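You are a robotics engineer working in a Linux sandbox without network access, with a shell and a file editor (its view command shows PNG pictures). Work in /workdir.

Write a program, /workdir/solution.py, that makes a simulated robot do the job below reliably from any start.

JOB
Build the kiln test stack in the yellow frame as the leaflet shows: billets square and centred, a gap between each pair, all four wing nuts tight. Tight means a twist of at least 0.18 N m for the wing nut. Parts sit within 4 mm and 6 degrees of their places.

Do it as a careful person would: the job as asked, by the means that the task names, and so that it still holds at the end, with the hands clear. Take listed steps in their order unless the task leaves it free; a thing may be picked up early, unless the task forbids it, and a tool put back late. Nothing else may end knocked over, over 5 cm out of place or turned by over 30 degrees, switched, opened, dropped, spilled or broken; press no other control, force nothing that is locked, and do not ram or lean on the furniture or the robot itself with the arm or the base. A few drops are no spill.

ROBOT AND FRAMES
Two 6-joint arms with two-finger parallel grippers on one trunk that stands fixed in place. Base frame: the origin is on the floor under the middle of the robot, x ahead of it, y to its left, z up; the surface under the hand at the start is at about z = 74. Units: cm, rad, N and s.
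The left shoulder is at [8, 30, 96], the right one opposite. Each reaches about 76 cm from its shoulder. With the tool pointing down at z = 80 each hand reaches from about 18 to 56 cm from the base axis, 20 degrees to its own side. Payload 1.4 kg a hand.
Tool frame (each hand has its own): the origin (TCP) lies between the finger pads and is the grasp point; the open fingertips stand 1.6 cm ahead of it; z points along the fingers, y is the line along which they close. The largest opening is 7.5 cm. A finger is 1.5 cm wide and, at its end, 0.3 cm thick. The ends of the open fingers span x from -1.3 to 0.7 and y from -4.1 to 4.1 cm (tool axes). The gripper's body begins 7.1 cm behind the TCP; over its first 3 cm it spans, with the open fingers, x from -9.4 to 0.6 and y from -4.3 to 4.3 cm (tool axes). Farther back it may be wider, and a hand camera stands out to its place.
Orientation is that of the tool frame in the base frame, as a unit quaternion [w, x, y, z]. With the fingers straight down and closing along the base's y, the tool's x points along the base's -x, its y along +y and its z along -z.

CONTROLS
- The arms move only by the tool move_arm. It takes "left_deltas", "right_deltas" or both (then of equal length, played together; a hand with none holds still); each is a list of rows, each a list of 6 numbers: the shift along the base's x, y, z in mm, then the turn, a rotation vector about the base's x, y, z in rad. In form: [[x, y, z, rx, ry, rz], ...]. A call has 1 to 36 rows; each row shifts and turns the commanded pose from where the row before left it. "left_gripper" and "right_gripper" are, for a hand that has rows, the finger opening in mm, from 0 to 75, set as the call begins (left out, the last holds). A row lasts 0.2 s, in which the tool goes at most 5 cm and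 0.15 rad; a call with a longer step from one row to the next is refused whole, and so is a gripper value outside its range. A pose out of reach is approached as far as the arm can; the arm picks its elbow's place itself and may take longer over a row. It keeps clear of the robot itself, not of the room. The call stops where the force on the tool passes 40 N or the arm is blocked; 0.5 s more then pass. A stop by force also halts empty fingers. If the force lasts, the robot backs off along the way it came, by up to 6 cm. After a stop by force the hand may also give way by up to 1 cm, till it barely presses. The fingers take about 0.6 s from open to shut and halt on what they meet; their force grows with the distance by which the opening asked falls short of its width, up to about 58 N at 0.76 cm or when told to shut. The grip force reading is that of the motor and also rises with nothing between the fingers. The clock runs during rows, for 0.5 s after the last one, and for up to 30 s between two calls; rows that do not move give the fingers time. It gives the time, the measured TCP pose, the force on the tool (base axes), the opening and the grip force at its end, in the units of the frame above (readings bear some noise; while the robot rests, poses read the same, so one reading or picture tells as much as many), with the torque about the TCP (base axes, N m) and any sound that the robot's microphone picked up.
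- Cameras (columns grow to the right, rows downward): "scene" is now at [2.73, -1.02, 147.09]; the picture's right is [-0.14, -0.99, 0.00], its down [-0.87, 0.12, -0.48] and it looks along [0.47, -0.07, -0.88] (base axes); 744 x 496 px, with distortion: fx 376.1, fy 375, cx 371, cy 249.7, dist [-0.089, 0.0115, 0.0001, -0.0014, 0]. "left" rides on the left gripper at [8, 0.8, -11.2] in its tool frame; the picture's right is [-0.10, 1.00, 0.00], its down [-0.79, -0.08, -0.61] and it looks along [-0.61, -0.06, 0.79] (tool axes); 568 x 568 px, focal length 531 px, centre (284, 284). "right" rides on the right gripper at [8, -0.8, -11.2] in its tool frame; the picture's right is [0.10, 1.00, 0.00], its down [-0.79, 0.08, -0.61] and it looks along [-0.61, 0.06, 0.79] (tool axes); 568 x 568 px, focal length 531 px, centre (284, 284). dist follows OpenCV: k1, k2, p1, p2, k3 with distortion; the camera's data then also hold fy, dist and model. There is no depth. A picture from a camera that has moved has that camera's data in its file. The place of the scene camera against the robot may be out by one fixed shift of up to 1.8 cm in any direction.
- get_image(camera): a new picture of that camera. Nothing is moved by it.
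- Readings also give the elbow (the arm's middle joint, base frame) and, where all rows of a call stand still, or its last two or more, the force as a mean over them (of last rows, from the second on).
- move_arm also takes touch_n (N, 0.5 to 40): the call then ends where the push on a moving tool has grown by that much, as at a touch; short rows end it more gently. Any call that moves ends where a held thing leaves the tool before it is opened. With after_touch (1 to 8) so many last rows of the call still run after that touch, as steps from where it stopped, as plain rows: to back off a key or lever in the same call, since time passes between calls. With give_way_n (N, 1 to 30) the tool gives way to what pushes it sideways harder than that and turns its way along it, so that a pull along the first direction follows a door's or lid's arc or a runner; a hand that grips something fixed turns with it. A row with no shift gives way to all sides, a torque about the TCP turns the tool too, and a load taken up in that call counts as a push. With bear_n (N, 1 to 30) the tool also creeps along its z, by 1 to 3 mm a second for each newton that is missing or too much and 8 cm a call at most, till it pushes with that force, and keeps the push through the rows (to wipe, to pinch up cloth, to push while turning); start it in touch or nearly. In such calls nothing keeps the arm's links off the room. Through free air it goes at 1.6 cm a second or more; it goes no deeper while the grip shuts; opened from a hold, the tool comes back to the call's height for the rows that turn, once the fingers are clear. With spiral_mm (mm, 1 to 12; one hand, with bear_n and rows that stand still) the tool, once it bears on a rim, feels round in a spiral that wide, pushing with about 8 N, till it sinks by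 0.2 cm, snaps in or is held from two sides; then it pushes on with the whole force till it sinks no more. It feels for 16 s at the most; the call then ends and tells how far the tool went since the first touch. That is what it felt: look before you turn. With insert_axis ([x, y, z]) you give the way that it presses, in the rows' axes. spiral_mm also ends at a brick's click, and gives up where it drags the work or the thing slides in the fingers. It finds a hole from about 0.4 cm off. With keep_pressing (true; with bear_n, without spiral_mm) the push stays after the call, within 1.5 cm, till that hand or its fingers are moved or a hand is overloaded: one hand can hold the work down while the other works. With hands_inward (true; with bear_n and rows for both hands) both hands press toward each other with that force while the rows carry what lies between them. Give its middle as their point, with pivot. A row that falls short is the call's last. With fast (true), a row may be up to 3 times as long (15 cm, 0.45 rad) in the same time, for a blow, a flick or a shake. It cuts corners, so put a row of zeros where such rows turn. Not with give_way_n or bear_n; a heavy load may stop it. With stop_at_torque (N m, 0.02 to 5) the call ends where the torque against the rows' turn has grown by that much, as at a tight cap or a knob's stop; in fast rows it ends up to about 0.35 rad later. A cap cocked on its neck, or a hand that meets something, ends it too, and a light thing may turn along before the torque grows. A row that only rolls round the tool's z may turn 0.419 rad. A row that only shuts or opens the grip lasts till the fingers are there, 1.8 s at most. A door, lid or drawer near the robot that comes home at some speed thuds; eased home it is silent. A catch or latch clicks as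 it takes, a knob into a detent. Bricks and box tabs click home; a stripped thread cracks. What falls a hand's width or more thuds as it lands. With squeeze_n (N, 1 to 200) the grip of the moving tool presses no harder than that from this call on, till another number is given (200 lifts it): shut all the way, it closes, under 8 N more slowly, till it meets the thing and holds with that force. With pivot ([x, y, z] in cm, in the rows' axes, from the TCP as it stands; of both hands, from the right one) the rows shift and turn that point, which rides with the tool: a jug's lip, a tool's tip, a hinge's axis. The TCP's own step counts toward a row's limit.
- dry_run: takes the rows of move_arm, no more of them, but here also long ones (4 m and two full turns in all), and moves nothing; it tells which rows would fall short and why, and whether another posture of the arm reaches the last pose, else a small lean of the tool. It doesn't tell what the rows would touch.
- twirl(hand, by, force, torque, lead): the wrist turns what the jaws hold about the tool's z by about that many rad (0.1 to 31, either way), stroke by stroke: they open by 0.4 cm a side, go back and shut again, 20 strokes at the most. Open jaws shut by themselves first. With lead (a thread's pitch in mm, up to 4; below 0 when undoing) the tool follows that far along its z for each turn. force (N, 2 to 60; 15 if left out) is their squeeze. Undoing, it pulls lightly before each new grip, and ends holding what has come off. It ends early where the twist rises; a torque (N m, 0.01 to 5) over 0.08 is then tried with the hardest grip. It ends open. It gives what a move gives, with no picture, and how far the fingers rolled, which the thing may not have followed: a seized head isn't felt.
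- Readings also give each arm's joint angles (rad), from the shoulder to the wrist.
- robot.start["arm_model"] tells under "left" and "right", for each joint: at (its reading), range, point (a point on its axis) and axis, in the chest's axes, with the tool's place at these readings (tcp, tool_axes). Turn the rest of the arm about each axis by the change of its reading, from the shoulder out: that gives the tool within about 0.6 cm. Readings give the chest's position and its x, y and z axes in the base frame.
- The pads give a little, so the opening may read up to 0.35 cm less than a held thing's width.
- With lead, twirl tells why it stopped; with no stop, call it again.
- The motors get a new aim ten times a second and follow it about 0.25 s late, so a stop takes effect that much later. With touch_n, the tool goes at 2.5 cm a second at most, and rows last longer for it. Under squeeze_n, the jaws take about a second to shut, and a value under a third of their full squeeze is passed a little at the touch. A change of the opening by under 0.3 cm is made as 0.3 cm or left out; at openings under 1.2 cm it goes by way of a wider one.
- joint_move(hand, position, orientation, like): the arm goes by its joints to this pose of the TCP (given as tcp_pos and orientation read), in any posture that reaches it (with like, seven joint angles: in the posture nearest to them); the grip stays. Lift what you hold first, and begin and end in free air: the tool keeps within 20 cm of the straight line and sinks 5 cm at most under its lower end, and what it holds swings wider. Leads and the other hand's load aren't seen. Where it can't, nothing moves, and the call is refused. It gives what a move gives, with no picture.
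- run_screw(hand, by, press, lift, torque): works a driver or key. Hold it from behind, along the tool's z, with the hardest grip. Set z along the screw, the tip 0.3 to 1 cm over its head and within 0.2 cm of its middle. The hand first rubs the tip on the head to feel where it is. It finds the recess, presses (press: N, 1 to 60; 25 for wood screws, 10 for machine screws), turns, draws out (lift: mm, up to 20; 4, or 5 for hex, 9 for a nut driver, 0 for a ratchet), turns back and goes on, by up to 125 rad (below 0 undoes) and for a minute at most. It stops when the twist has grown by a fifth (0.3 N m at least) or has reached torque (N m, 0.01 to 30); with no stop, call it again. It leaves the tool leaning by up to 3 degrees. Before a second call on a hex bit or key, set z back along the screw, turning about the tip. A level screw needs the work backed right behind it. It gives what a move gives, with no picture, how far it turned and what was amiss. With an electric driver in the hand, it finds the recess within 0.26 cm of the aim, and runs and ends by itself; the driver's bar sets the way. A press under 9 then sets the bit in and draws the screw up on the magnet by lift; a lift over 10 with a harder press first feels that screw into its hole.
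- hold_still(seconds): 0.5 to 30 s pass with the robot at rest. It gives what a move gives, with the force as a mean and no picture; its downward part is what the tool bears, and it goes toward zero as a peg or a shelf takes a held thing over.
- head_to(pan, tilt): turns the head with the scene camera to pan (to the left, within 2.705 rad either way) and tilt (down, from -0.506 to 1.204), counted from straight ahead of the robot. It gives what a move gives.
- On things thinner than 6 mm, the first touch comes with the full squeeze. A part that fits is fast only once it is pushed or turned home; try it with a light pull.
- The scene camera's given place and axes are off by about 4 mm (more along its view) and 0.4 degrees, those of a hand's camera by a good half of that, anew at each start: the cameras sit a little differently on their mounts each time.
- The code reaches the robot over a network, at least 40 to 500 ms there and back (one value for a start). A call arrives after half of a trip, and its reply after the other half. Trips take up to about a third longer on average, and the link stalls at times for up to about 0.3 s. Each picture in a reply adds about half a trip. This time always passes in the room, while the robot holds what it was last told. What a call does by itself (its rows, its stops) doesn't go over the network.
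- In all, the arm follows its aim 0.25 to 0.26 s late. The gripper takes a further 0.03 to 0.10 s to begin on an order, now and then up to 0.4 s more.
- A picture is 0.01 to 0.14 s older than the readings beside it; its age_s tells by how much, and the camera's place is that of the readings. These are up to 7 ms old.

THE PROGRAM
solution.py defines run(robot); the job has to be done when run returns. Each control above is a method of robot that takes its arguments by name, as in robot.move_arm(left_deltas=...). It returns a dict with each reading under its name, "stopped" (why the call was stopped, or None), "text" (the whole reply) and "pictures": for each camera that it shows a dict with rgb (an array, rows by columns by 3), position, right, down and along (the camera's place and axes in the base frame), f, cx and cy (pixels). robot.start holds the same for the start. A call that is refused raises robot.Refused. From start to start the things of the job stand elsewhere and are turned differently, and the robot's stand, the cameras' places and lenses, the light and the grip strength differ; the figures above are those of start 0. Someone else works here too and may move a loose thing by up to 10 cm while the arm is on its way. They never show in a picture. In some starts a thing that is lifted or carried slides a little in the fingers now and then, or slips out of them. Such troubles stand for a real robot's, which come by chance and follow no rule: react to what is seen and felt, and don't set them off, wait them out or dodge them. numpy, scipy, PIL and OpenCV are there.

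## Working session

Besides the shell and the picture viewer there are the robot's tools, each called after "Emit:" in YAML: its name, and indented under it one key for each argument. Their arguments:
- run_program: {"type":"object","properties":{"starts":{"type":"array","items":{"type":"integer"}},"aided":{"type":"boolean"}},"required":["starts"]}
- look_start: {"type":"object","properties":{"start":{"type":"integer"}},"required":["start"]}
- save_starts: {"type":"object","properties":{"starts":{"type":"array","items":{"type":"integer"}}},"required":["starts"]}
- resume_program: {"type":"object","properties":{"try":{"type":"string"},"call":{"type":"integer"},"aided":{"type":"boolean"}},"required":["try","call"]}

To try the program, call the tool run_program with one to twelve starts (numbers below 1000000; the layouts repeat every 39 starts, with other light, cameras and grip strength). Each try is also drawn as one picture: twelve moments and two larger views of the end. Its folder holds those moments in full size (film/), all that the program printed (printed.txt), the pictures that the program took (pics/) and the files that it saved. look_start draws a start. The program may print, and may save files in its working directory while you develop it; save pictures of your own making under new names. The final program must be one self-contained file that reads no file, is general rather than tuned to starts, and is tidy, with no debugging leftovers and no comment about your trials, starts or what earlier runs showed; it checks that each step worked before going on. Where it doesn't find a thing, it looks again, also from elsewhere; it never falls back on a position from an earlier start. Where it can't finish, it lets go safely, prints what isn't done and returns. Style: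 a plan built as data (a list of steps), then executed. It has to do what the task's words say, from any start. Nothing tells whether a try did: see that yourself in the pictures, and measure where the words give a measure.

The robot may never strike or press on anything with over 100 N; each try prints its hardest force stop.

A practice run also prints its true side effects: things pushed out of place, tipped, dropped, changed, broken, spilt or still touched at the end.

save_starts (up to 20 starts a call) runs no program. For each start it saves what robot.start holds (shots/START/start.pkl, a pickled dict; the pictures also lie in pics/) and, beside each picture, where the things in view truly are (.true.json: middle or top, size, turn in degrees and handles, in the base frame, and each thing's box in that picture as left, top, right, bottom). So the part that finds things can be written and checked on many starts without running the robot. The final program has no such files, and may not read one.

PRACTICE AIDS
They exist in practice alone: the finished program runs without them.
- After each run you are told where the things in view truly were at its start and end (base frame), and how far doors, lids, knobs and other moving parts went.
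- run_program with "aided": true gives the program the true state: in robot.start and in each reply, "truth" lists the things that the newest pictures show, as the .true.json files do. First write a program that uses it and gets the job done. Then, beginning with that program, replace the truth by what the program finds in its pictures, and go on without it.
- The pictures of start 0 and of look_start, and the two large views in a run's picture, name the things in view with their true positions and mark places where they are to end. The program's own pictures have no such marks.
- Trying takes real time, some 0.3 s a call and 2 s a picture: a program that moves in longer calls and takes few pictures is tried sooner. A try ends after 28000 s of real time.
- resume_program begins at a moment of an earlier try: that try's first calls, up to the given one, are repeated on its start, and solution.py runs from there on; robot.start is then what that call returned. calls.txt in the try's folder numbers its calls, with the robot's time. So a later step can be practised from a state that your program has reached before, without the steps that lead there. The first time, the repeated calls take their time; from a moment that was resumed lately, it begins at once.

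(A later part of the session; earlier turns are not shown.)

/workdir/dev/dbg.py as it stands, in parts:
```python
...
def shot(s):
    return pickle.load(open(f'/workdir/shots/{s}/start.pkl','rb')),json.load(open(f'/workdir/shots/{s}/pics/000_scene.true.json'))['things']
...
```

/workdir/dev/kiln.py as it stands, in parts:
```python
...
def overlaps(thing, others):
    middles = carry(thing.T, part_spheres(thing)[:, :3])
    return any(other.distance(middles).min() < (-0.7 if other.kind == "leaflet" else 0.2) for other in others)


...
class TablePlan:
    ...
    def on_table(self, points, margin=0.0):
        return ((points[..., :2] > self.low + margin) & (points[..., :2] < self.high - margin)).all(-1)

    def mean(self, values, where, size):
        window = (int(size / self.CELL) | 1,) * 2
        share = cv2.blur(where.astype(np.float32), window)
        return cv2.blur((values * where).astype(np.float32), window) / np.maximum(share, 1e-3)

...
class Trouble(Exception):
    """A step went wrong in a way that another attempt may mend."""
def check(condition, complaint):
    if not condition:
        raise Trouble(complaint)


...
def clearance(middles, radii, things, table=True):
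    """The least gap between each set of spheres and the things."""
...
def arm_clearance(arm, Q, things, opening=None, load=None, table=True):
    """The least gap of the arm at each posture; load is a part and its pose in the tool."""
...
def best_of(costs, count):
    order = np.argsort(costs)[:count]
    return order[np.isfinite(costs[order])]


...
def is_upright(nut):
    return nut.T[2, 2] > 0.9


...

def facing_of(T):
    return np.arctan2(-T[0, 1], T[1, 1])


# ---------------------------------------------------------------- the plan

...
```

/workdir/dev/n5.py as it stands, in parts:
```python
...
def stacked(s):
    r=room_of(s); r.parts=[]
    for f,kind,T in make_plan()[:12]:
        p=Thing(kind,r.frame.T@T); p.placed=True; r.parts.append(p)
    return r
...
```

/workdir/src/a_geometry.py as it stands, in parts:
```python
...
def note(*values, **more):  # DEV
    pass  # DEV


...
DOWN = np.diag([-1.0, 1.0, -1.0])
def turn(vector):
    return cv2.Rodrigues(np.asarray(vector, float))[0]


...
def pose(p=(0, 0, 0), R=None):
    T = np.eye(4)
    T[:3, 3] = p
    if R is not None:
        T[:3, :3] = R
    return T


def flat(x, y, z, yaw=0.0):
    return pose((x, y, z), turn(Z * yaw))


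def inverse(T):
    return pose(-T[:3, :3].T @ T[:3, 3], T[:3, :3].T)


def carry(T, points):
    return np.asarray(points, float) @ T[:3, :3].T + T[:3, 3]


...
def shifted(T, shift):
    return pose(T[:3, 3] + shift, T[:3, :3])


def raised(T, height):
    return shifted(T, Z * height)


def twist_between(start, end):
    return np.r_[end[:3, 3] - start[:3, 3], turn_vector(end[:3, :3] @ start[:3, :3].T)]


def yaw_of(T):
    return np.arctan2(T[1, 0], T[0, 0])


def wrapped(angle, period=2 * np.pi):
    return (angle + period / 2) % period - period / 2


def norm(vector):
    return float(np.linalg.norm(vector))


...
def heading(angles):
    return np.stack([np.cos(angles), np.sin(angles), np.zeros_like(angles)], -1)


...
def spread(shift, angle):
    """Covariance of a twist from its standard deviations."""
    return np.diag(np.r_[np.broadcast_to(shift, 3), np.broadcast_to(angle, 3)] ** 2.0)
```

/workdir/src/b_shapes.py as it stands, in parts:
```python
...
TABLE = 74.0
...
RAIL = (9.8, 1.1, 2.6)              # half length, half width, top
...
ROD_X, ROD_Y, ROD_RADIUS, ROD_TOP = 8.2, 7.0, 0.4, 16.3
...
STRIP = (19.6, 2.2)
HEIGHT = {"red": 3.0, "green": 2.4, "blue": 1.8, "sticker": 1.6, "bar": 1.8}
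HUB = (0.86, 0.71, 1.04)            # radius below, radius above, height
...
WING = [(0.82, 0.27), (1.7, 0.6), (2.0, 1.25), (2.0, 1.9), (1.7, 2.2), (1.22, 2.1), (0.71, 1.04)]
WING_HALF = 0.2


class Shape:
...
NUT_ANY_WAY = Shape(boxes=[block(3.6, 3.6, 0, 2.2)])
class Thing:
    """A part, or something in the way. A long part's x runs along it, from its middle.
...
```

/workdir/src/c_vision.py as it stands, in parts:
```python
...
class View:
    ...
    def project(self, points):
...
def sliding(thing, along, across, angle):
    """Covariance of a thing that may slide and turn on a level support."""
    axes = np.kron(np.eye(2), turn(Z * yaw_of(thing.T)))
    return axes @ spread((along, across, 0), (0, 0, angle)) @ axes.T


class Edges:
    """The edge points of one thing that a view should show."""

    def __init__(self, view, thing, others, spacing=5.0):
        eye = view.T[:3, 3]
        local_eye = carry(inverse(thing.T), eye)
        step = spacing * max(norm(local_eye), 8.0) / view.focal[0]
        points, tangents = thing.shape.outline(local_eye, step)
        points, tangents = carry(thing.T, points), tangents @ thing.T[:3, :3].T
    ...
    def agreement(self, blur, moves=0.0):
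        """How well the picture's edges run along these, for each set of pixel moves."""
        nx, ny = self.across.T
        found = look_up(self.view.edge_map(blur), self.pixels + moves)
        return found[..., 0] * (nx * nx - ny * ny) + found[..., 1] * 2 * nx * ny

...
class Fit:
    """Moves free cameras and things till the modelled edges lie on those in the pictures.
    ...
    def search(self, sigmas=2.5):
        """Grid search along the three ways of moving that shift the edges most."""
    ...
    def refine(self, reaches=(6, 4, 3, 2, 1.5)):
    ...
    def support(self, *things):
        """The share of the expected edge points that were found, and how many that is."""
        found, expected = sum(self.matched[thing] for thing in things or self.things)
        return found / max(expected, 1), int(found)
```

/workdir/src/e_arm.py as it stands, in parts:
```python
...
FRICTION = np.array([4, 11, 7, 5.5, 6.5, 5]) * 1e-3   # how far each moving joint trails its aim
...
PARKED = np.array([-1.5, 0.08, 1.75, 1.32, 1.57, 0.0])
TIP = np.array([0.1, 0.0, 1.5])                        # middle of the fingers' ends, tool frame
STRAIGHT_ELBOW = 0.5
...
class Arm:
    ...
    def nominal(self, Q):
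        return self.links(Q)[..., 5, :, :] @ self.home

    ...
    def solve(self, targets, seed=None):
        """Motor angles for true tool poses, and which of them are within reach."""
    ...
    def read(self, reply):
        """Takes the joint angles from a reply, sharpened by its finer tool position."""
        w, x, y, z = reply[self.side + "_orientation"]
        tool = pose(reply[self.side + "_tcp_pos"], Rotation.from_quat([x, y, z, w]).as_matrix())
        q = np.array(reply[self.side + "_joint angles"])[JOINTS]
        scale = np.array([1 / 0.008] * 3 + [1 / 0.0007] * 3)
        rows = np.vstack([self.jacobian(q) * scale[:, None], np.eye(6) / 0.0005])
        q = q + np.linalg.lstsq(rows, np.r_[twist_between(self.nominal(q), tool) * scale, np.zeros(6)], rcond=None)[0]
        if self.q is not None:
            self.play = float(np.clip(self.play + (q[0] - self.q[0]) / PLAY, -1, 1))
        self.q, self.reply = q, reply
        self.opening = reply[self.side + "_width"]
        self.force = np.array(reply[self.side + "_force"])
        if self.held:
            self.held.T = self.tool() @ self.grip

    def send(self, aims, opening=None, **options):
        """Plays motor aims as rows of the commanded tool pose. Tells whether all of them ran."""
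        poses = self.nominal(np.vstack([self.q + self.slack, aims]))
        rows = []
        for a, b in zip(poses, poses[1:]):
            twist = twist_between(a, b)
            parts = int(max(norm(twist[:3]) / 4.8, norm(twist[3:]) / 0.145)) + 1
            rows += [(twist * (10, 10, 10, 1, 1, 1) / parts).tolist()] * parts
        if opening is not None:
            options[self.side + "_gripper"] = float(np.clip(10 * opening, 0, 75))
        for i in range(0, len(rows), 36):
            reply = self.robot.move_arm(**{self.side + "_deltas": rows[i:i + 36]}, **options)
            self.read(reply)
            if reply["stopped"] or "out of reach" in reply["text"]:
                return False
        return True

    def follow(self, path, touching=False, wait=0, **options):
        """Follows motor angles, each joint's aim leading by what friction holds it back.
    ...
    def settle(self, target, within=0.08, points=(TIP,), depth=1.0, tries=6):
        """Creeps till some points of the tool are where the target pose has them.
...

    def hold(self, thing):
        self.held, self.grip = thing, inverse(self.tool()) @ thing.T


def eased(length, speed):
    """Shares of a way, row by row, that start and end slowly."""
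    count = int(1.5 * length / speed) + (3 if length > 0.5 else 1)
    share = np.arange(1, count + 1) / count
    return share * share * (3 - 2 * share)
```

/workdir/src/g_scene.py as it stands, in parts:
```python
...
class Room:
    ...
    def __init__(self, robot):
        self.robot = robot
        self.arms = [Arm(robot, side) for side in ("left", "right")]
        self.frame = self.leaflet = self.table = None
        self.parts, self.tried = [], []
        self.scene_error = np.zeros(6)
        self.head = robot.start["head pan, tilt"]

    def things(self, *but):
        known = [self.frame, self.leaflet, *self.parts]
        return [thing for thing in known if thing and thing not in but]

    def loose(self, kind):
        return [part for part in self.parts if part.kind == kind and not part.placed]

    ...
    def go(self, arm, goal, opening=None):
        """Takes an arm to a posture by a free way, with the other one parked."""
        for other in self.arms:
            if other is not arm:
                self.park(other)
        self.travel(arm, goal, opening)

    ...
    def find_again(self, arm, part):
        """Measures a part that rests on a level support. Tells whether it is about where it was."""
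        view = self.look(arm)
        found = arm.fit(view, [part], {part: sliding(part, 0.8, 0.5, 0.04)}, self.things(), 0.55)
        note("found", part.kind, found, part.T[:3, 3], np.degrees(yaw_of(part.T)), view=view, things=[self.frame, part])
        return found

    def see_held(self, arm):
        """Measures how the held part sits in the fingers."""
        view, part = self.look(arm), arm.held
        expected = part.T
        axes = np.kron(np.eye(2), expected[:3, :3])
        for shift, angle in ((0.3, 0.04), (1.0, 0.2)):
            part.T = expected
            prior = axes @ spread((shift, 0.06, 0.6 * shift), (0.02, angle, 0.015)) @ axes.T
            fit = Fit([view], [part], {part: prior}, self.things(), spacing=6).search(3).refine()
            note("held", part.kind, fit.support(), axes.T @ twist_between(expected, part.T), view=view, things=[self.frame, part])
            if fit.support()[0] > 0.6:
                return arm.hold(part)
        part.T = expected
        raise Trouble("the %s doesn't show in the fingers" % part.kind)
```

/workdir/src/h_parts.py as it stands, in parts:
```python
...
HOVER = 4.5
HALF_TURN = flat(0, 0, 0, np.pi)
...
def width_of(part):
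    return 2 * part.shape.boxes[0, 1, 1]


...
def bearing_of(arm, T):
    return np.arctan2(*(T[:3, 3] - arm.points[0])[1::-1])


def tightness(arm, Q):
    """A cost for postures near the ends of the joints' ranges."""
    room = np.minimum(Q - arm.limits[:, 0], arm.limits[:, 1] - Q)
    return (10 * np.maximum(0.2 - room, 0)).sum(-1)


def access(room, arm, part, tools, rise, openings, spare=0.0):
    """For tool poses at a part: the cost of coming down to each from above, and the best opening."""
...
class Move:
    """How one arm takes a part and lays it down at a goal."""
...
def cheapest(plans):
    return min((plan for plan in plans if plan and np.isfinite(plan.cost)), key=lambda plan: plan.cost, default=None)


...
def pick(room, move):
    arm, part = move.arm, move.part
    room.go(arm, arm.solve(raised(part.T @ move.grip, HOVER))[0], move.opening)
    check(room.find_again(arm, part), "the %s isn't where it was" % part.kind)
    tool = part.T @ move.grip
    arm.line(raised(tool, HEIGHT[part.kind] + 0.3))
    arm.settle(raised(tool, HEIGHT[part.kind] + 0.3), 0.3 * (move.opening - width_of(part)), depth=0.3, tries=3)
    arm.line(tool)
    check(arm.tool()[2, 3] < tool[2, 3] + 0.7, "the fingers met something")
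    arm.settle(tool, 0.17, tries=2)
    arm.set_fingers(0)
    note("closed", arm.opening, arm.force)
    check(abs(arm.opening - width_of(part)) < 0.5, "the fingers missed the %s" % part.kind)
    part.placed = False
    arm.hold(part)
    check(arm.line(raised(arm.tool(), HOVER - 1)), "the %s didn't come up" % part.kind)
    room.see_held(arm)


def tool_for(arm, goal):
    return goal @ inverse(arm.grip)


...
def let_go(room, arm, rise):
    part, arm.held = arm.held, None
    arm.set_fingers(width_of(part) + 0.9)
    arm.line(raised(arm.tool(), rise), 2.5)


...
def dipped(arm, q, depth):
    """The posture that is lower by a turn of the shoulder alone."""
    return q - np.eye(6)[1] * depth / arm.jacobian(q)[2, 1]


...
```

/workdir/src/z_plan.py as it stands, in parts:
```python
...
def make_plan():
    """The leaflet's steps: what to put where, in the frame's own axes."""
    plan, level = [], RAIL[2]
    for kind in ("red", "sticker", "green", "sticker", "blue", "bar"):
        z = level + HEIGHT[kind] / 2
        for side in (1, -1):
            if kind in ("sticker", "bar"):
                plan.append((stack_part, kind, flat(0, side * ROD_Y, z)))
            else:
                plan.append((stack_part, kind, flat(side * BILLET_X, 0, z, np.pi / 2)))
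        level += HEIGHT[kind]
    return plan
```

```bash
cd /workdir; cp -r src src_bak1; cat > src/j_nuts.py <<'E'
# ---------------------------------------------------------------- taking up the wing nuts

WING_END = np.array([0, 0, 1.57])       # midway between the flat ends of the wings
PINCH = np.array([0.0, 0, 1.0])         # where the pads hold those ends, tool frame
NUT_OPENING = 5.2
LEANS = np.array([-0.45, -0.3, -0.15, 0, 0.15, 0.3, 0.45, 0.6, 0.78])    # of a hand at the table
LEAD_IN = 0.8                           # how far a nut slides down its rod before the thread begins


def resting(x, y, yaw, tip=0.0):
    """A nut on the table, tipped about the line of its wings."""
    return flat(x, y, TABLE + HUB[0] * abs(np.sin(tip)), yaw) @ pose(R=turn(X * tip))


def tip_of(T):
    return np.arctan2(T[2, 1], T[2, 2])


def hub_of(nut):
    return carry(nut.T, Z)


def spot_nut(view, place, radius, others):
    """The nut that best explains the edges near a place on the table, and how well it does."""
    line = np.arange(-radius, radius + 0.01, 0.17)
    shifts = np.stack(np.meshgrid(line, line), -1).reshape(-1, 2)
    shifts = shifts[np.linalg.norm(shifts, axis=1) < radius]
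    shifts = shifts[clearance(np.c_[place[:2] + shifts, 0 * shifts[:, 0] + TABLE + 0.5][:, None], np.zeros(1), others, False) > 0.5]
    guesses = []
    for tip, period in ((0, np.pi), (np.pi / 2, 2 * np.pi)) if len(shifts) else ():
        found = []
        for yaw in np.arange(0, period, np.pi / 16):
            nut = Thing("nut", resting(*place[:2], yaw, tip))
            nut.T[:2, 3] -= nut.T[:2, 2]
            edges = Edges(view, nut, [], 6)
            if len(edges.points) > 15:
                moves = view.project(hub_of(nut) + np.c_[shifts, 0 * shifts[:, 0]]) - view.project(hub_of(nut))
                scores = edges.agreement(2, moves[:, None]).mean(1)
                nut.T = shifted(nut.T, (*shifts[scores.argmax()], 0))
                found.append((scores.max(), nut))
        guesses += sorted(found, key=lambda guess: -guess[0])[:4]
    best = 0.0, None
    for _, nut in guesses:
        Fit([view], [nut], {nut: spread((0.25, 0.25, 0.2), (0, 0, 0.15)) + rocking(nut)}, others, spacing=3).search(2).refine()
        edges = Edges(view, nut, others, 3)
        best = max(best, (edges.agreement(1).sum() / max(len(edges.points), 110), nut), key=lambda guess: guess[0])
    return best


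def glance(room, nut):
    """Finds from close by how the nuts lie around one that only the scene camera has shown."""
    place, looks = nut.T[:3, 3] + Z, []
    for arm in room.arms:
        tools = []
        for swing, lean in itertools.product((0, -0.7, 0.7), (0, 0.3, 0.6)):
            R = turn(Z * (bearing_of(arm, nut.T) + swing)) @ turn(-Y * lean) @ DOWN
            tools.append(pose(place - R @ (-0.5, 0, 8), R))
        costs = access(room, arm, None, tools, 0.5, [7.5])[0] + 3 * np.abs(np.array(tools)[:, 2, 0])
        looks += [(cost + 0.05 * norm(place - arm.points[0]), arm, T) for cost, T in zip(costs, tools) if np.isfinite(cost)]
    for _, arm, T in sorted(looks, key=lambda look: look[0])[:3]:
        room.go(arm, arm.solve(T)[0], 7.5)
        view = room.look(arm)
        near = [part for part in room.loose("nut") if norm(hub_of(part) - place) < 5]
        found = []
        for radius in (2.5, 6, 6):
            others = room.things(*near) + found
            score, seen = spot_nut(view, place, radius, others)
            note("nut", score, *((seen.T[:3, 3], np.degrees(yaw_of(seen.T)), is_upright(seen)) if seen else ()), view=view, things=[seen])
            if score > 0.36 and not overlaps(seen, others):
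                eye, rest = view.T[:3, 3], TABLE + HUB[0] * (not is_upright(seen))
                seen.T[:3, 3] = eye + (seen.T[:3, 3] - eye) * (rest - eye[2]) / (seen.T[2, 3] - eye[2])
                found.append(seen)
            elif radius > 3:
                break
        if found:
            room.parts = [part for part in room.parts if part not in near] + found
            return found[0]
    room.parts.remove(nut)
    room.blanks.append(place)
    raise Trouble("what looked like a wing nut is none")


def nut_grip(pitch):
    """The tool pose, in a nut's frame, that holds it by the ends of its wings."""
    R = turn(X * pitch) @ turn(Z * np.pi / 2) @ DOWN
    return pose(WING_END - R @ PINCH, R)


def nut_picks(room, arm, nut):
    """The ways to take a nut from the table: cost, which way round, and the pitch against it."""
    options = [(way, lean - tip_of(nut.T @ way), lean) for way in (pose(), HALF_TURN) for lean in LEANS]
    costs = access(room, arm, nut, [nut.T @ way @ nut_grip(pitch) for way, pitch, _ in options], HOVER, [NUT_OPENING], 0.12)[0]
    return [(cost + lean ** 2, way, pitch) for cost, (way, pitch, lean) in zip(costs, options) if np.isfinite(cost)]


def rod_approach(room, arm, nut, goal, pitch):
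    """The cost of setting a nut on its rod with a grip of this pitch, and the nut's best pose there."""
    swings = np.array([0, -0.35, 0.35, -0.7, 0.7, -1.1, 1.1])
    goals = [flat(*goal[:3, 3], bearing_of(arm, goal) + swing - np.pi / 2) for swing in swings]
    tools = [raised(T, -LEAD_IN - 0.2) @ nut_grip(pitch) for T in goals]
    costs = access(room, arm, nut, tools, 4, [NUT_OPENING], 0.15)[0] + 0.5 * np.abs(swings) + 7 * pitch ** 2
    return costs.min(), goals[costs.argmin()]


def plan_nut(room, nut, goal):
    """The next move of a nut: to its rod, or to a spot where it stands better. None if there is none."""
    picks = {arm: nut_picks(room, arm, nut) for arm in room.arms}
    finals = {arm: [rod_approach(room, arm, nut, goal, lean) for lean in LEANS] for arm in room.arms}
    moves = []
    for arm, options in picks.items():
        for cost, way, pitch in options if is_upright(nut) else ():
            final, end = finals[arm][np.abs(LEANS - pitch).argmin()]
            moves.append(Move(cost + final, arm, nut, way @ nut_grip(pitch), NUT_OPENING, end @ way))
    direct = cheapest(moves)
    if direct and direct.cost < 2.5:
        return direct
    stand = {arm: [(finals[arm][i][0], LEANS[i]) for i in best_of(np.array([cost for cost, _ in finals[arm]]), 2)] for arm in room.arms}
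    lie = {arm: [(0.0, LEANS[-1] - np.pi / 2), (0.0, LEANS[0] + np.pi / 2)] for arm in room.arms}
    return cheapest([direct, plan_nut_relay(room, nut, picks, 0.0, stand)]) or plan_nut_relay(room, nut, picks, np.pi / 2, lie)


def plan_nut_relay(room, nut, picks, tip, onward_grips):
    """The best move to a spot where the nut rests with this tip and can be taken with one of some grips."""
    random = np.random.default_rng(len(room.tried))
    x, y, _ = nut.T[:3, 3]
    spots = np.vstack([random.normal((x, y, 0), (2, 2, 9), (40, 3)), random.uniform((25, y - 40, -4), (55, y + 40, 4), (160, 3))])
    places = np.c_[spots[:, :2], np.full(len(spots), TABLE + 1)]
    spots = spots[(clearance(places[:, None], np.ones(1), room.things(nut), False) > 2.9) & room.table.on_table(places, 4)]
    rests = np.array([resting(*spot, tip) for spot in spots]).reshape(-1, 4, 4)
    onward = np.full(len(spots), np.inf)
    for arm, way in itertools.product(room.arms, (pose(), HALF_TURN)):
        for cost, pitch in onward_grips[arm] if len(spots) else ():
            if abs(pitch + tip_of(rests[0] @ way)) < 0.8:
                onward = np.minimum(onward, cost + access(room, arm, nut, rests @ way @ nut_grip(pitch), HOVER, [NUT_OPENING], 0.2)[0])
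    onward += 2.5 + 0.02 * np.linalg.norm(spots[:, :2] - (x, y), axis=1)
    moves = []
    for arm, options in picks.items():
        for cost, way, pitch in sorted(options, key=lambda option: option[0]):
            rest = min((tip, -tip), key=lambda angle: abs(pitch + angle))
            release = np.clip(pitch + rest, -0.5, 0.88) - pitch
            chosen = best_of(onward, 40)
            if abs(release - rest) < 0.36 and len(chosen) and sum(move.arm is arm for move in moves) < 4:
                goals = np.array([resting(*spot + (0, 0, np.pi * (rest < 0)), release) for spot in spots[chosen]])
                total = onward[chosen] + access(room, arm, nut, goals @ nut_grip(pitch), HOVER, [NUT_OPENING], 0.1)[0]
                total += cost + 5 * (release - rest) ** 2
                moves.append(Move(total.min(), arm, nut, way @ nut_grip(pitch), NUT_OPENING, goals[total.argmin()] @ way))
    return cheapest(moves)


def set_down(room, arm, goal):
    """Puts the held nut on the table. Let go with a small tip, it settles."""
    nut = arm.held
    room.go(arm, arm.solve(raised(tool_for(arm, goal), 2.5))[0])
    room.see_held(arm)
    arm.line(raised(tool_for(arm, goal), -0.15), 1.0)
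    note("set down", twist_between(goal, nut.T), arm.force)
    let_go(room, arm, HOVER)
    nut.T = resting(*nut.T[:2, 3], yaw_of(nut.T), np.round(tip_of(goal) / (np.pi / 2)) * np.pi / 2)
    if not room.find_again(arm, nut):
        nut.shape = NUT_ANY_WAY


def set_on_rod(room, arm, goal):
    """Lowers the held nut over the top of its rod, feeling for the bore."""
    nut = arm.held
    room.go(arm, arm.solve(raised(tool_for(arm, goal), 2.5))[0])
    for _ in range(4):
        room.see_held(arm)
        for _ in range(3):
            before = arm.q
            arm.settle(arm.tool(dipped(arm, arm.solve(tool_for(arm, goal), arm.q)[0], -0.45)), 0.07, [arm.grip[:3, 3]], depth=0.3)
            if np.abs(arm.q - before).max() < 0.01:
                break
            room.see_held(arm)
        depth = nut.T[2, 3] - goal[2, 3] + 0.3
        arm.follow([dipped(arm, arm.q, depth * share) for share in eased(depth, 0.3)], touching=True)
        note("dipped", twist_between(goal, nut.T), arm.force)
        arm.feel_in(-goal[:3, 2])
        note("felt", twist_between(goal, nut.T), arm.force, arm.reply["stopped"])
        room.see_held(arm)
        offset = nut.T[:3, 3] - goal[:3, 3]
        if offset[2] < -0.6 and norm(offset[:2]) < 0.35:
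            let_go(room, arm, 2.5)
            nut.T = flat(*goal[:2, 3], goal[2, 3] - LEAD_IN, yaw_of(nut.T))
            return
        arm.line(raised(arm.tool(), 0.8 - offset[2]))
    raise Trouble("the wing nut doesn't go over its rod")


def bring_nut(room, kind, goal):
    """Brings a wing nut to the top of a rod, standing it up first if it lies on its side."""
    side = goal[1, 3] - room.frame.T[1, 3]
    check(room.loose(kind), "no loose wing nut is in sight")
    nut = min(room.loose(kind), key=lambda nut: (side * (nut.T[1, 3] - room.frame.T[1, 3]) < 0, norm(nut.T[:3, 3] - goal[:3, 3])))
    for _ in range(5):
        if nut.shape is NUT_ANY_WAY:
            nut = glance(room, nut)
        move = plan_nut(room, nut, goal)
        check(move, "the wing nut can't be taken as it lies")
        note("nut move", move.arm.side, move.cost, nut.T[:3, 3], is_upright(nut), tip_of(move.grip @ inverse(nut_grip(0))), move.goal[:3, 3], tip_of(move.goal))
        pick(room, move)
        if move.goal[2, 3] > TABLE + RAIL[2]:
            set_on_rod(room, move.arm, move.goal)
            check(see_on_rod(room, move.arm, nut), "the wing nut doesn't show on its rod")
            nut.placed = True
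            return
        room.tried.append(goal)
        set_down(room, move.arm, move.goal)
    raise Trouble("the wing nut can't be brought to its rod")


# ---------------------------------------------------------------- turning the wing nuts

THREAD_PITCH = 0.125
BAR_TOP = TABLE + 14.8
WIDE = 6.4          # the opening with which the fingers go back round the wings
TIGHT = 0.38        # N m; the job asks for 0.18, and the joints' friction shows in the reading


def see_on_rod(room, arm, nut):
    """Measures how far down its rod a nut is, and how its wings stand."""
    view = room.look(arm)
    others = room.things(nut)
    x, y, _ = nut.T[:3, 3]
    heights = np.arange(-0.8, 1.2, 0.08)
    guesses = []
    for yaw in np.arange(0, np.pi, np.pi / 24):
        guess = Thing("nut", flat(x, y, BAR_TOP + 0.5, yaw))
        edges = Edges(view, guess, others, 5)
        scores = edges.agreement(1, edges.motion[..., 2] * heights[:, None, None]).sum(1) / max(len(edges.points), 60)
        guesses.append((scores.max(), raised(guess.T, heights[scores.argmax()])))
    guess.T = max(guesses, key=lambda guess: guess[0])[1]
    fit = Fit([view], [guess], {guess: spread((0.06, 0.06, 0.1), (0.01, 0.01, 0.08))}, others, spacing=3).search().refine()
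    note("on rod", fit.support(), guess.T[:3, 3] - (x, y, BAR_TOP), np.degrees(yaw_of(guess.T)), "expected", nut.T[2, 3] - BAR_TOP, np.degrees(yaw_of(nut.T)) % 180, view=view, things=[guess])
    if fit.support()[0] > 0.6:
        nut.T = flat(x, y, guess.T[2, 3], yaw_of(guess.T))
    return fit.support()[0] > 0.6


def facing_of(T):
    return np.arctan2(-T[0, 1], T[1, 1])


def wrenching(nut, facing, pitch):
    """The tool pose that has the fingers on both sides of a nut on its rod."""
    R = turn(Z * facing) @ turn(-Y * pitch) @ DOWN
    corner = nut.T[:3, 3] + 0.35 * Z - (0.63 - 0.8 * pitch) * heading(facing)
    return pose(corner - R @ (0.63, 0, TIP[2]), R)


class Wrench:
    """One arm that turns a nut clockwise, in strokes of a half or a quarter turn that all end at one facing.

    The fingers hold the hub with the wings between them, or else the ends of the wings."""

    def __init__(self, cost, arm, nut, pitch, end, stroke):
        self.cost, self.arm, self.nut, self.pitch, self.end, self.stroke = cost, arm, nut, pitch, end, stroke

    def tool(self, facing):
        return wrenching(self.nut, facing, self.pitch)

    def facing(self):
        return self.end + wrapped(facing_of(self.arm.tool()) - self.end - 1) + 1

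    def start(self):
        """The facing at which the fingers are square to the wings, with the longest way to go."""
        latest = self.end + self.stroke + 0.13
        return latest - (latest - yaw_of(self.nut.T)) % self.stroke

    def swing(self, facing, speed, **options):
        here = self.facing()
        shares = np.linspace(0, 1, int(abs(facing - here) / speed) + 2)[1:] if speed < 0.1 else eased(abs(facing - here), speed)
        path, reached = self.arm.solve([self.tool(here + (facing - here) * share) for share in shares])
        check(reached.all(), "the stroke is out of reach")
        return self.arm.follow(path, touching=True, **options)

    def approach(self, room):
        room.go(self.arm, self.arm.solve(raised(self.tool(self.end + 0.6 * self.stroke), 2.8))[0], WIDE)
        self.look(room)
        check(self.arm.line(self.tool(self.facing())), "the fingers met something")

    def look(self, room):
        check(see_on_rod(room, self.arm, self.nut), "the wing nut doesn't show on its rod")

    def go_back(self):
        check(self.swing(self.start(), 0.36, opening=WIDE, wait=1, fast=True), "the fingers caught on the wing nut")

    def turn_to(self, facing, speed, **options):
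        """Turns the nut with the fingers shut on it. Tells whether the whole way was gone."""
        before, opening = self.facing(), self.arm.opening
        done = self.swing(facing, speed, opening=0, squeeze_n=200, wait=int(opening > NUT_OPENING), **options)
        x, y, z = self.nut.T[:3, 3]
        by_ends = self.arm.opening > 2.8
        self.nut.T = flat(x, y, z - THREAD_PITCH * (before - self.facing()) / (2 * np.pi), self.facing() + by_ends * np.pi / 2)
        note("turned", np.degrees(before - self.facing()), twist_between(self.tool(facing), self.arm.tool()), self.arm.opening, self.arm.force, "M", self.twist(), self.arm.reply["time"], self.arm.reply["stopped"])
        check(self.arm.opening > 1.1, "the fingers missed the wing nut")
        return done

    def twist(self):
        lever = (self.arm.tool()[:3, 3] - self.nut.T[:3, 3]) / 100
        return self.arm.torque[2] + np.cross(lever, self.arm.force)[2]

    def leave(self):
        self.arm.slack = np.clip(self.arm.slack, -3 * FRICTION, 3 * FRICTION) if False else self.arm.slack
        self.arm.follow(self.arm.q, opening=WIDE, touching=True)
        self.arm.line(raised(self.arm.tool(), 2.8), 2.5)


def plan_wrench(room, nut):
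    wrenches = []
    step = np.pi / 24
    others = room.things(nut, room.frame)
    for arm, pitch in itertools.product(room.arms, (0, 0.15, 0.3, 0.45, 0.6, 0.75, 0.9)):
        facings = bearing_of(arm, nut.T) + step * np.arange(-15, 16)
        Q, reached = arm.solve([[raised(wrenching(nut, facing, pitch), up) for up in (BAR_TOP - nut.T[2, 3], 3)] for facing in facings])
        usable = reached.all(1) & (Q[..., 2] > STRAIGHT_ELBOW + 0.1).all(1)
        if usable.any():
            usable[usable] = arm_clearance(arm, Q[usable, 0], others, WIDE) > -0.1
        costs = np.where(usable, tightness(arm, Q).max(1), np.inf) + 4 * pitch + 0.5 * (np.abs(arm.q - PARKED).max() < 0.1)
        for stroke, extra in ((np.pi, 0.0), (np.pi / 2, 3.0)):
            count = round(stroke / step) + 3
            for first in range(len(facings) - count + 1):
                cost = costs[first:first + count].max() + 0.02 * abs(first + count // 2 - 15) + extra
                wrenches.append(Wrench(cost, arm, nut, pitch, facings[first + 1], stroke))
    wrench = cheapest(wrenches)
    check(wrench, "no hand has room to turn the wing nut")
    note("wrench", wrench.arm.side, wrench.cost, wrench.pitch, np.degrees(wrench.end), np.degrees(wrench.stroke))
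    return wrench


def nut_on(room, goal):
    return next(part for part in room.parts if part.kind == "nut" and part.placed and norm(part.T[:2, 3] - goal[:2, 3]) < 1)


def run_down(room, kind, goal):
    """Screws a nut down to just above the bar. Tightened alone, it would lever up the bar's other end."""
    nut = nut_on(room, goal)
    wrench = plan_wrench(room, nut)
    wrench.approach(room)
    for _ in range(6):
        if nut.T[2, 3] < BAR_TOP + 0.09:
            return wrench.leave()
        wanted = max(BAR_TOP + 0.05, nut.T[2, 3] - 3 * THREAD_PITCH)
        while nut.T[2, 3] > wanted + 0.02:
            wrench.go_back()
            wrench.turn_to(wrench.end, 0.33, fast=True, stop_at_torque=0.3)
            if wrench.twist() > 0.25:
                return wrench.leave()
        wrench.go_back()
        wrench.look(room)
    raise Trouble("the wing nut doesn't go down its rod")


def tighten(room, kind, goal):
    """Turns a nut slowly till it is seated, then in small steps till it is tight."""
    nut = nut_on(room, goal)
    wrench = plan_wrench(room, nut)
    wrench.approach(room)
    for _ in range(round(6 * np.pi / wrench.stroke)):
        wrench.go_back()
        while wrench.facing() > wrench.end + 0.05:
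            if wrench.turn_to(wrench.end, 0.06, stop_at_torque=0.15) and wrench.twist() < 0.15:
                break
            seat = wrench.facing()
            for step in range(1, 9):
                wrench.turn_to(seat - 0.045 * step, 0.06)
                if wrench.twist() > TIGHT:
                    check(nut.T[2, 3] < BAR_TOP + 0.25, "the wing nut jams above the bar")
                    return wrench.leave()
                if seat - 0.045 * step < wrench.end - 0.1:
                    break
    raise Trouble("the wing nut doesn't get tight")


E
python3 - <<'E'
import re
def sub(f,a,b,n=1):
    s=open(f).read(); assert s.count(a)>=1,(f,a); open(f,'w').write(s.replace(a,b) if n==0 else s.replace(a,b,n))
sub('src/j_nuts.py','''        self.arm.slack = np.clip(self.arm.slack, -3 * FRICTION, 3 * FRICTION) if False else self.arm.slack
        self.arm.follow(self.arm.q, opening=WIDE, touching=True)
''','''        self.arm.relax(WIDE)
''')
sub('src/e_arm.py','''        self.force = np.array(reply[self.side + "_force"])
''','''        self.force, self.torque = np.array(reply[self.side + "_force"]), np.array(reply[self.side + "_ft_torque"])
''')
sub('src/e_arm.py','''        rows = []
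        for a, b in zip(poses, poses[1:]):
            twist = twist_between(a, b)
            parts = int(max(norm(twist[:3]) / 4.8, norm(twist[3:]) / 0.145)) + 1
''','''        rows = []
        for a, b in zip(poses, poses[1:]):
            twist = twist_between(a, b)
            parts = int(max(norm(twist[:3]) / 4.8, norm(twist[3:]) / 0.145) / (3 if options.get("fast") else 1)) + 1
''')
sub('src/e_arm.py','''    def hold(self, thing):''','''    def relax(self, opening):
        """Stops pushing on what the fingers hold, and opens them."""
        self.send([self.q], opening)
        self.slack = np.zeros(6)

    def feel_in(self, way):
        """Bears on a rim and feels round till the held thing sinks along the way."""
        way = self.nominal(self.q)[:3, :3] @ self.tool()[:3, :3].T @ way
        self.send([self.q + self.slack] * 2, bear_n=8, spiral_mm=3, insert_axis=way.tolist())
        self.slack = np.zeros(6)

    def hold(self, thing):''')
# shared helpers
sub('src/b_shapes.py','''WING_HALF = 0.2
''','''WING_HALF = 0.2
NUT_SPAN = 4.0
''')
sub('src/b_shapes.py','"sticker": 1.6, "bar": 1.8}','"sticker": 1.6, "bar": 1.8, "nut": 2.2}')
sub('src/c_vision.py','''class Edges:''','''def is_upright(part):
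    return part.T[2, 2] > 0.9


def rocking(part):
    """Covariance of a resting part's lean: a nut on its side can roll till a wing touches."""
    axis = np.r_[0, 0, 0, part.T[:3, 2]] * (not is_upright(part))
    return np.outer(axis, axis) * 0.08 ** 2


class Edges:''')
sub('src/h_parts.py','''    return 2 * part.shape.boxes[0, 1, 1]''','''    return NUT_SPAN if part.kind == "nut" else 2 * part.shape.boxes[0, 1, 1]''')
sub('src/g_scene.py','''        self.parts, self.tried = [], []''','''        self.parts, self.tried, self.blanks = [], [], []''')
sub('src/g_scene.py','''        found = arm.fit(view, [part], {part: sliding(part, 0.8, 0.5, 0.04)}, self.things(), 0.55)
''','''        if part.kind == "nut":
            found = arm.fit(view, [part], {part: sliding(part, 0.3, 0.3, 0.1) + rocking(part)}, self.things(), 0.65)
        else:
            found = arm.fit(view, [part], {part: sliding(part, 0.8, 0.5, 0.04)}, self.things(), 0.55)
''')
sub('src/g_scene.py','''        axes = np.kron(np.eye(2), expected[:3, :3])
''','''        axes = np.kron(np.eye(2), turn(Z * facing_of(arm.tool())))
''')
sub('src/j_nuts.py','''def facing_of(T):
    return np.arctan2(-T[0, 1], T[1, 1])


''','')
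sub('src/a_geometry.py','''def wrapped(''','''def facing_of(tool):
    """The way that a hand faces: square to the line along which its fingers close."""
    return np.arctan2(-tool[0, 1], tool[1, 1])


def wrapped(''')
sub('src/h_parts.py','''    arm.line(raised(tool, HEIGHT[part.kind] + 0.3))
    arm.settle(raised(tool, HEIGHT[part.kind] + 0.3), 0.3 * (move.opening - width_of(part)), depth=0.3, tries=3)
''','''    above = raised(tool, 1.6 if part.kind == "nut" else HEIGHT[part.kind] + 0.3)
    arm.line(above)
    arm.settle(above, 0.3 * (move.opening - width_of(part)), depth=0.3, tries=3)
''')
sub('src/h_parts.py','''    part.placed = False
    arm.hold(part)
''','''    part.placed = False
    closing = arm.tool()[:3, 1]
    part.T = shifted(part.T, closing * (closing @ (arm.tool()[:3, 3] - part.T[:3, 3])))
    arm.hold(part)
''')
sub('src/z_plan.py','''    return plan
''','''    rods = [flat(x * ROD_X, y * ROD_Y, ROD_TOP) for y in (1, -1) for x in (1, -1)]
    plan += [(action, "nut", rod) for rod in rods for action in (bring_nut, run_down)]
    return plan + [(tighten, "nut", rod) for rod in rods[::-1]]
''')
E
bash dev/mk.sh; cat > dev/n6.py <<'E'
from n5 import *
def nuts_of(s,flip):
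    out=[]
    for t in shot(s)[1]:
        if t['name']=='wing nut':
            tip=np.radians(t['tilt'])*flip; n=Thing('nut',resting(*t['centre'][:2],np.radians(t['yaw']),tip)); 
            if tip: n.T[:2,3]-=1.1*n.T[:2,2]
            out.append(n)
    return out
if __name__=='__main__':
  for s in eval(sys.argv[1]):
   for flip in(1,-1):
    r=stacked(s); r.parts+=nuts_of(s,flip); o=''; t0=time.time()
    if flip<0 and all(is_upright(p) for p in r.parts): continue
    for f,kind,T in make_plan()[12:20:2]:
        goal=r.frame.T@T; side=goal[1,3]-r.frame.T[1,3]; o+=' |'
        if not r.loose('nut'): o+='none'; continue
        nut=min(r.loose(kind), key=lambda nut: (side * (nut.T[1, 3] - r.frame.T[1, 3]) < 0, norm(nut.T[:3, 3] - goal[:3, 3])))
        o+='u' if is_upright(nut) else 'l'
        for it in range(5):
            m=plan_nut(r,nut,goal)
            if not m: o+=' FAIL%s'%nut.T[:2,3].round(); break
            p=np.arccos(-m.grip[2,2])*np.sign(-m.grip[2,0])
            if m.goal[2,3]>80: o+=' %s%.2f(%.0f)'%(m.arm.side[0].upper(),p,m.cost); break
            r.tried.append(0); tip=np.round(tip_of(m.goal)/(np.pi/2))*np.pi/2; nut.T=resting(*m.goal[:2,3],yaw_of(m.goal),tip); o+=' [%s%s%.1f]'%(m.arm.side[0],'L' if tip else '',p)
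        else: o+='LOOP'
        nut.T=raised(goal,-1.4); nut.placed=True
    o+='  W'
    if flip>0:
      for f,kind,T in make_plan()[20:]:
        try: w=plan_wrench(r,nut_on(r,r.frame.T@T)); o+=' %s%.2f/%d'%(w.arm.side[0],w.pitch,np.degrees(w.stroke))
        except Exception as e: o+=' FAIL'
    print(s,r.frame.T[:2,3].astype(int),'%.0fs'%(time.time()-t0),o,flush=True)
E
cd dev; export OMP_NUM_THREADS=1 OPENBLAS_NUM_THREADS=1; (python3 n6.py "range(0,39,2)" > o1.txt 2>&1 &) ; python3 n6.py "range(1,39,2)" > o2.txt 2>&1; sleep 8; cat o1.txt o2.txt | sort -n | cut -c1-190
```

```text
0 [ 38 -10] 4s  |l [l-0.8] L0.45(2) |l [l1.1] L0.15(0) |u R0.15(0) |l [r1.1] R0.00(0)  W r0.00/180 r0.15/180 r0.00/180 r0.30/90
0 [ 38 -10] 5s  |l [lL1.7] [l1.1] R0.30(1) |l [l1.1] L0.15(0) |u R0.15(0) |l [rL-1.6] [r1.1] R0.00(0)  W
1 [ 38 -15] 2s  |u L0.60(3) |l [l-0.8] L0.30(1) |l [r-0.8] R0.15(0) |none  W
1 [ 38 -15] 3s  |u L0.60(3) |l [l1.1] L0.30(1) |l [r1.1] R0.15(0) |none  W FAIL r0.15/180 r0.00/180 r0.30/90
2 [43 10] 2s  |u L0.30(1) |u L0.00(0) |u R0.60(3) |u R0.30(1)  W l0.15/180 l0.60/90 l0.00/180 l0.30/90
3 [48 -5] 4s  |u L0.60(3) |l [lL1.9] [l1.1] L0.30(1) |l [r1.1] R0.45(2) |l [r1.1] R0.15(0)  W
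3 [48 -5] 5s  |u L0.60(3) |l [l-0.8] L0.30(1) |l [r-0.8] R0.45(2) |l [rL-1.6] [r-0.8] R0.15(0)  W r0.00/180 r0.60/90 l0.15/180 FAIL
4 [33 -5] 3s  |l [l1.1] L0.30(1) |l [l1.1] L0.15(0) |u R0.15(0) |l [r1.1] R0.00(0)  W r0.00/180 r0.15/180 l0.00/180 l0.15/180
4 [33 -5] 5s  |l [l-0.8] L0.30(1) |l [lL-1.9] [l1.1] L0.15(0) |u R0.15(0) |l [rL-1.6] [r1.1] R0.00(0)  W
5 [43 10] 3s  |u L0.30(1) |u L0.00(0) |l [rL1.7] [r1.1] L0.45(2) |l [r1.1] R0.30(1)  W
5 [43 10] 4s  |u L0.30(1) |u L0.00(0) |l [r-0.8] L0.45(2) |l [rL-1.6] [r1.1] R0.30(1)  W l0.15/180 l0.60/90 l0.00/180 l0.30/90
6 [43 -5] 4s  |l [l1.1] L0.45(2) |l [l1.1] L0.15(0) |l [r-0.8] R0.30(1) |u R0.15(0)  W r0.00/180 r0.45/90 l0.15/180 l0.60/90
6 [43 -5] 4s  |l [l1.1] L0.45(2) |l [l1.1] L0.15(0) |l [rL1.6] [r1.1] R0.30(1) |u R0.15(0)  W
7 [ 43 -15] 2s  |l [l-0.8] R0.45(2) |l [l1.1] L0.30(1) |l [r-0.8] R0.30(1) |none  W
7 [ 43 -15] 5s  |l [lL1.6] [l1.1] R0.45(2) |l [l1.1] R0.15(0) |l [rL1.6] [r1.1] R0.30(1) |none  W FAIL r0.30/90 r0.00/180 r0.45/90
8 [ 43 -20] 2s  |u [l0.0] R0.30(1) |u L0.45(2) |l [r-0.8] R0.30(1) |none  W
8 [ 43 -20] 3s  |u [l0.0] R0.30(1) |u L0.45(2) |l [rL1.6] [r1.1] R0.30(1) |none  W FAIL r0.15/180 r0.00/180 r0.30/90
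9 [ 38 -15] 3s  |u L0.60(3) |u L0.30(1) |l [r-0.8] R0.15(0) |l [r1.1] R0.00(0)  W r0.00/180 r0.15/180 r0.00/180 r0.30/90
9 [ 38 -15] 3s  |u L0.60(3) |u L0.30(1) |l [rL1.6] [r1.1] R0.15(0) |l [r1.1] R0.00(0)  W
10 [33 -5] 1s  |u L0.30(1) |u L0.15(0) |l [r-0.8] R0.15(0) |none  W
10 [33 -5] 3s  |u L0.30(1) |u L0.15(0) |l [rL1.6] [r1.1] R0.15(0) |none  W FAIL r0.15/180 l0.00/180 l0.15/180
11 [43  0] 2s  |u L0.45(2) |u L0.15(0) |u R0.45(2) |u R0.15(0)  W r0.00/180 r0.45/90 l0.00/180 l0.45/90
12 [48 -5] 2s  |u L0.60(3) |u L0.30(1) |l [rL1.7] [r1.1] R0.45(2) |u R0.15(0)  W
12 [48 -5] 3s  |u L0.60(3) |u L0.30(1) |l [r-0.8] R0.45(2) |u R0.15(0)  W r0.15/180 r0.60/90 l0.15/180 FAIL
13 [ 38 -10] 4s  |l [l-0.8] R0.30(1) |l [l1.1] L0.15(0) |l [r-0.8] R0.15(0) |l [r-0.8] R0.00(0)  W r0.00/180 r0.15/180 r0.00/180 r0.30/90
13 [ 38 -10] 5s  |l [l1.1] R0.30(1) |l [lL-1.6] [l1.1] L0.15(0) |l [rL1.6] [r1.1] R0.15(0) |l [r1.1] R0.00(0)  W
14 [ 43 -10] 3s  |u L0.60(3) |l [l-0.8] L0.30(1) |l [r-0.8] R0.30(1) |u R0.00(0)  W r0.00/180 r0.30/90 r0.15/180 r0.60/90
14 [ 43 -10] 4s  |u L0.60(3) |l [lL1.6] [l1.1] L0.30(1) |l [rL1.9] [r1.1] R0.30(1) |u R0.00(0)  W
15 [ 48 -15] 4s  |u L0.78(5) |l [l1.1] R0.15(0) |l [r-0.8] R0.45(2) |l [rL1.6] [r1.1] R0.15(0)  W
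15 [ 48 -15] 5s  |u L0.78(5) |l [l1.1] R0.15(0) |l [rL1.9] [r-0.8] R0.45(2) |l [r-0.8] R0.15(0)  W r0.00/180 r0.45/90 r0.15/180 r0.75/90
16 [ 38 -15] 3s  |l [l1.1] R0.30(1) |u [l-0.2] R0.00(0) |l [r-0.8] R0.15(0) |l [r1.1] R0.00(0)  W
16 [ 38 -15] 5s  |l [l1.1] R0.30(1) |u [l-0.2] R0.00(0) |l [rL1.6] [r1.1] R0.15(0) |l [r1.1] R0.00(0)  W r0.00/180 r0.15/180 r0.00/180 r0.30/90
17 [ 33 -15] 3s  |l [l1.1] R0.15(0) |u L0.15(0) |l [rL1.6] [r1.1] R0.15(0) |u R0.00(0)  W
17 [ 33 -15] 4s  |l [lL-1.6] [l1.1] R0.15(0) |u L0.15(0) |l [r-0.8] R0.15(0) |u R0.00(0)  W r0.00/180 r0.00/180 r0.00/180 r0.15/180
18 [38  0] 1s  |u L0.30(1) |l [l1.1] L0.15(0) |u R0.30(1) |u R0.15(0)  W
18 [38  0] 3s  |u L0.30(1) |l [lL-1.6] [l1.1] L0.15(0) |u R0.30(1) |u R0.15(0)  W r0.00/180 r0.30/90 l0.00/180 l0.30/90
19 [ 38 -10] 3s  |u L0.45(2) |u L0.15(0) |l [r-0.8] R0.15(0) |l [r-0.8] R0.00(0)  W r0.00/180 r0.15/180 r0.00/180 r0.30/90
19 [ 38 -10] 3s  |u L0.45(2) |u L0.15(0) |l [rL1.6] [r1.1] R0.15(0) |l [r1.1] R0.00(0)  W
20 [ 48 -10] 2s  |u L0.78(5) |u L0.30(1) |l [r1.1] R0.45(2) |u R0.15(0)  W
20 [ 48 -10] 3s  |u L0.78(5) |u L0.30(1) |u R0.45(2) |l [r1.1] R0.15(0)  W r0.00/180 r0.60/90 r0.15/180 FAIL
21 [43 10] 2s  |u L0.30(1) |l [l-0.8] L0.00(0) |l [r1.1] L0.45(2) |u R0.30(1)  W
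21 [43 10] 4s  |u L0.30(1) |l [l1.1] L0.00(0) |l [rL1.6] [r1.1] L0.45(2) |u R0.30(1)  W l0.15/180 l0.60/90 l0.00/180 l0.30/90
22 [ 33 -10] 3s  |l [lL1.6] [l1.1] L0.30(1) |u L0.15(0) |l [r1.1] R0.15(0) |u R0.00(0)  W
22 [ 33 -10] 4s  |l [l-0.8] L0.30(1) |u L0.15(0) |l [rL1.6] [r1.1] R0.15(0) |u R0.00(0)  W r0.00/180 r0.00/180 r0.00/180 r0.15/180
23 [ 48 -10] 2s  |u L0.78(5) |u L0.30(1) |u R0.45(2) |none  W FAIL r0.60/90 r0.15/180 FAIL
24 [43 -5] 1s  |u L0.45(2) |u L0.15(0) |l [r-0.8] R0.30(1) |u R0.15(0)  W
24 [43 -5] 3s  |u L0.45(2) |u L0.15(0) |l [rL1.6] [r1.1] R0.30(1) |u R0.15(0)  W r0.00/180 r0.45/90 l0.15/180 l0.60/90
25 [ 38 -20] 2s  |u [l0.0] R0.30(1) |u L0.30(1) |l [r1.1] R0.15(0) |l [r-0.8] R0.00(0)  W
25 [ 38 -20] 5s  |u [l0.0] R0.30(1) |u L0.30(1) |l [rL-1.7] [r1.1] R0.15(0) |l [rL1.6] [r1.1] R0.00(0)  W r0.00/180 r0.15/180 r0.00/180 r0.15/180
26 [48 -5] 5s  |l [l1.1] L0.60(3) |l [l1.1] L0.30(1) |l [r-0.8] R0.45(2) |l [rL1.6] [r1.1] R0.15(0)  W r0.15/180 r0.60/90 l0.15/180 FAIL
26 [48 -5] 5s  |l [l1.1] L0.60(3) |l [lL-1.6] [l1.1] L0.30(1) |l [rL1.6] [r1.1] R0.45(2) |l [r-0.8] R0.15(0)  W
27 [38  0] 3s  |l [l-0.8] L0.30(1) |l [l1.1] L0.15(0) |l [r1.1] R0.30(1) |u R0.15(0)  W
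27 [38  0] 5s  |l [l1.1] L0.30(1) |l [lL1.6] [l1.1] L0.15(0) |u R0.30(1) |l [r1.1] R0.15(0)  W r0.00/180 r0.30/90 l0.00/180 l0.30/90
28 [33 -5] 2s  |u L0.30(1) |u [l-0.5] L0.15(0) |u R0.15(0) |u R0.00(0)  W r0.00/180 r0.15/180 l0.00/180 l0.15/180
29 [ 38 -10] 4s  |l [l-0.8] L0.45(2) |u L0.15(0) |l [rL1.6] [r-0.8] R0.15(0) |l [r-0.8] R0.00(0)  W
29 [ 38 -10] 4s  |l [l1.1] R0.30(1) |u L0.15(0) |l [r1.1] R0.15(0) |l [r-0.8] R0.00(0)  W r0.00/180 r0.15/180 r0.00/180 r0.30/90
30 [33 -5] 2s  |u L0.30(1) |u L-0.15(2) |l [r-0.8] R0.15(0) |u R0.00(0)  W r0.00/180 r0.15/180 l0.00/180 l0.15/180
30 [33 -5] 3s  |u L0.30(1) |u L-0.15(2) |l [rL1.6] [r1.1] R0.15(0) |u R0.00(0)  W
31 [ 43 -15] 2s  |u [l0.0] R0.45(2) |l [l1.1] R0.15(0) |u R0.30(1) |u R0.00(0)  W
31 [ 43 -15] 3s  |u [l0.0] R0.45(2) |l [l1.1] R0.15(0) |u R0.30(1) |u R0.00(0)  W r0.00/180 r0.30/90 r0.00/180 r0.45/90
32 [ 43 -15] 2s  |u [l0.0] R0.45(2) |l [l1.1] R0.15(0) |u R0.30(1) |u R0.00(0)  W
32 [ 43 -15] 3s  |u [l0.0] R0.45(2) |l [l-0.8] R0.15(0) |u R0.30(1) |u R0.00(0)  W r0.00/180 r0.30/90 r0.00/180 r0.45/90
33 [ 43 -10] 3s  |u L0.60(3) |u L0.30(1) |u R0.30(1) |l [r-0.8] R0.00(0)  W r0.00/180 r0.30/90 r0.15/180 r0.60/90
33 [ 43 -10] 3s  |u L0.60(3) |u L0.30(1) |u R0.30(1) |l [rL1.6] [r1.1] R0.00(0)  W
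34 [ 38 -10] 2s  |u L0.45(2) |l [l1.1] L0.15(0) |l [r-0.8] R0.15(0) |u R0.00(0)  W
34 [ 38 -10] 4s  |u L0.45(2) |l [l-0.8] L0.15(0) |l [rL1.9] [r1.1] R0.15(0) |u R0.00(0)  W r0.00/180 r0.15/180 r0.00/180 r0.30/90
35 [38  5] 2s  |u L0.30(1) |u L0.00(0) |l [r-0.8] R0.30(1) |l [r1.1] R0.15(0)  W
35 [38  5] 4s  |u L0.30(1) |u L0.00(0) |l [r1.1] R0.30(1) |l [rL-1.6] [r1.1] R0.15(0)  W r0.00/180 r0.45/90 l0.00/180 l0.15/180
36 [ 38 -10] 1s  |u L0.45(2) |u L0.15(0) |l [r1.1] R0.15(0) |u R0.00(0)  W
36 [ 38 -10] 3s  |u L0.45(2) |u L0.15(0) |l [rL1.6] [r1.1] R0.15(0) |u R0.00(0)  W r0.00/180 r0.15/180 r0.00/180 r0.30/90
37 [48 -5] 4s  |u L0.60(3) |l [l1.1] L0.30(1) |l [rL1.6] [r1.1] R0.45(2) |l [r-0.8] R0.15(0)  W
37 [48 -5] 5s  |l [l1.1] L0.60(3) |u L0.30(1) |l [rL1.7] [r1.1] R0.45(2) |l [r-0.8] R0.15(0)  W r0.15/180 r0.60/90 l0.15/180 FAIL
38 [38  5] 3s  |l [l1.1] L0.30(1) |l [l1.1] L0.00(0) |l [r1.1] R0.30(1) |u R0.15(0)  W
38 [38  5] 5s  |l [l-0.8] L0.30(1) |l [lL-1.9] [l1.1] L0.00(0) |l [r1.1] R0.30(1) |u R0.15(0)  W r0.00/180 r0.45/90 l0.00/180 l0.15/180
```

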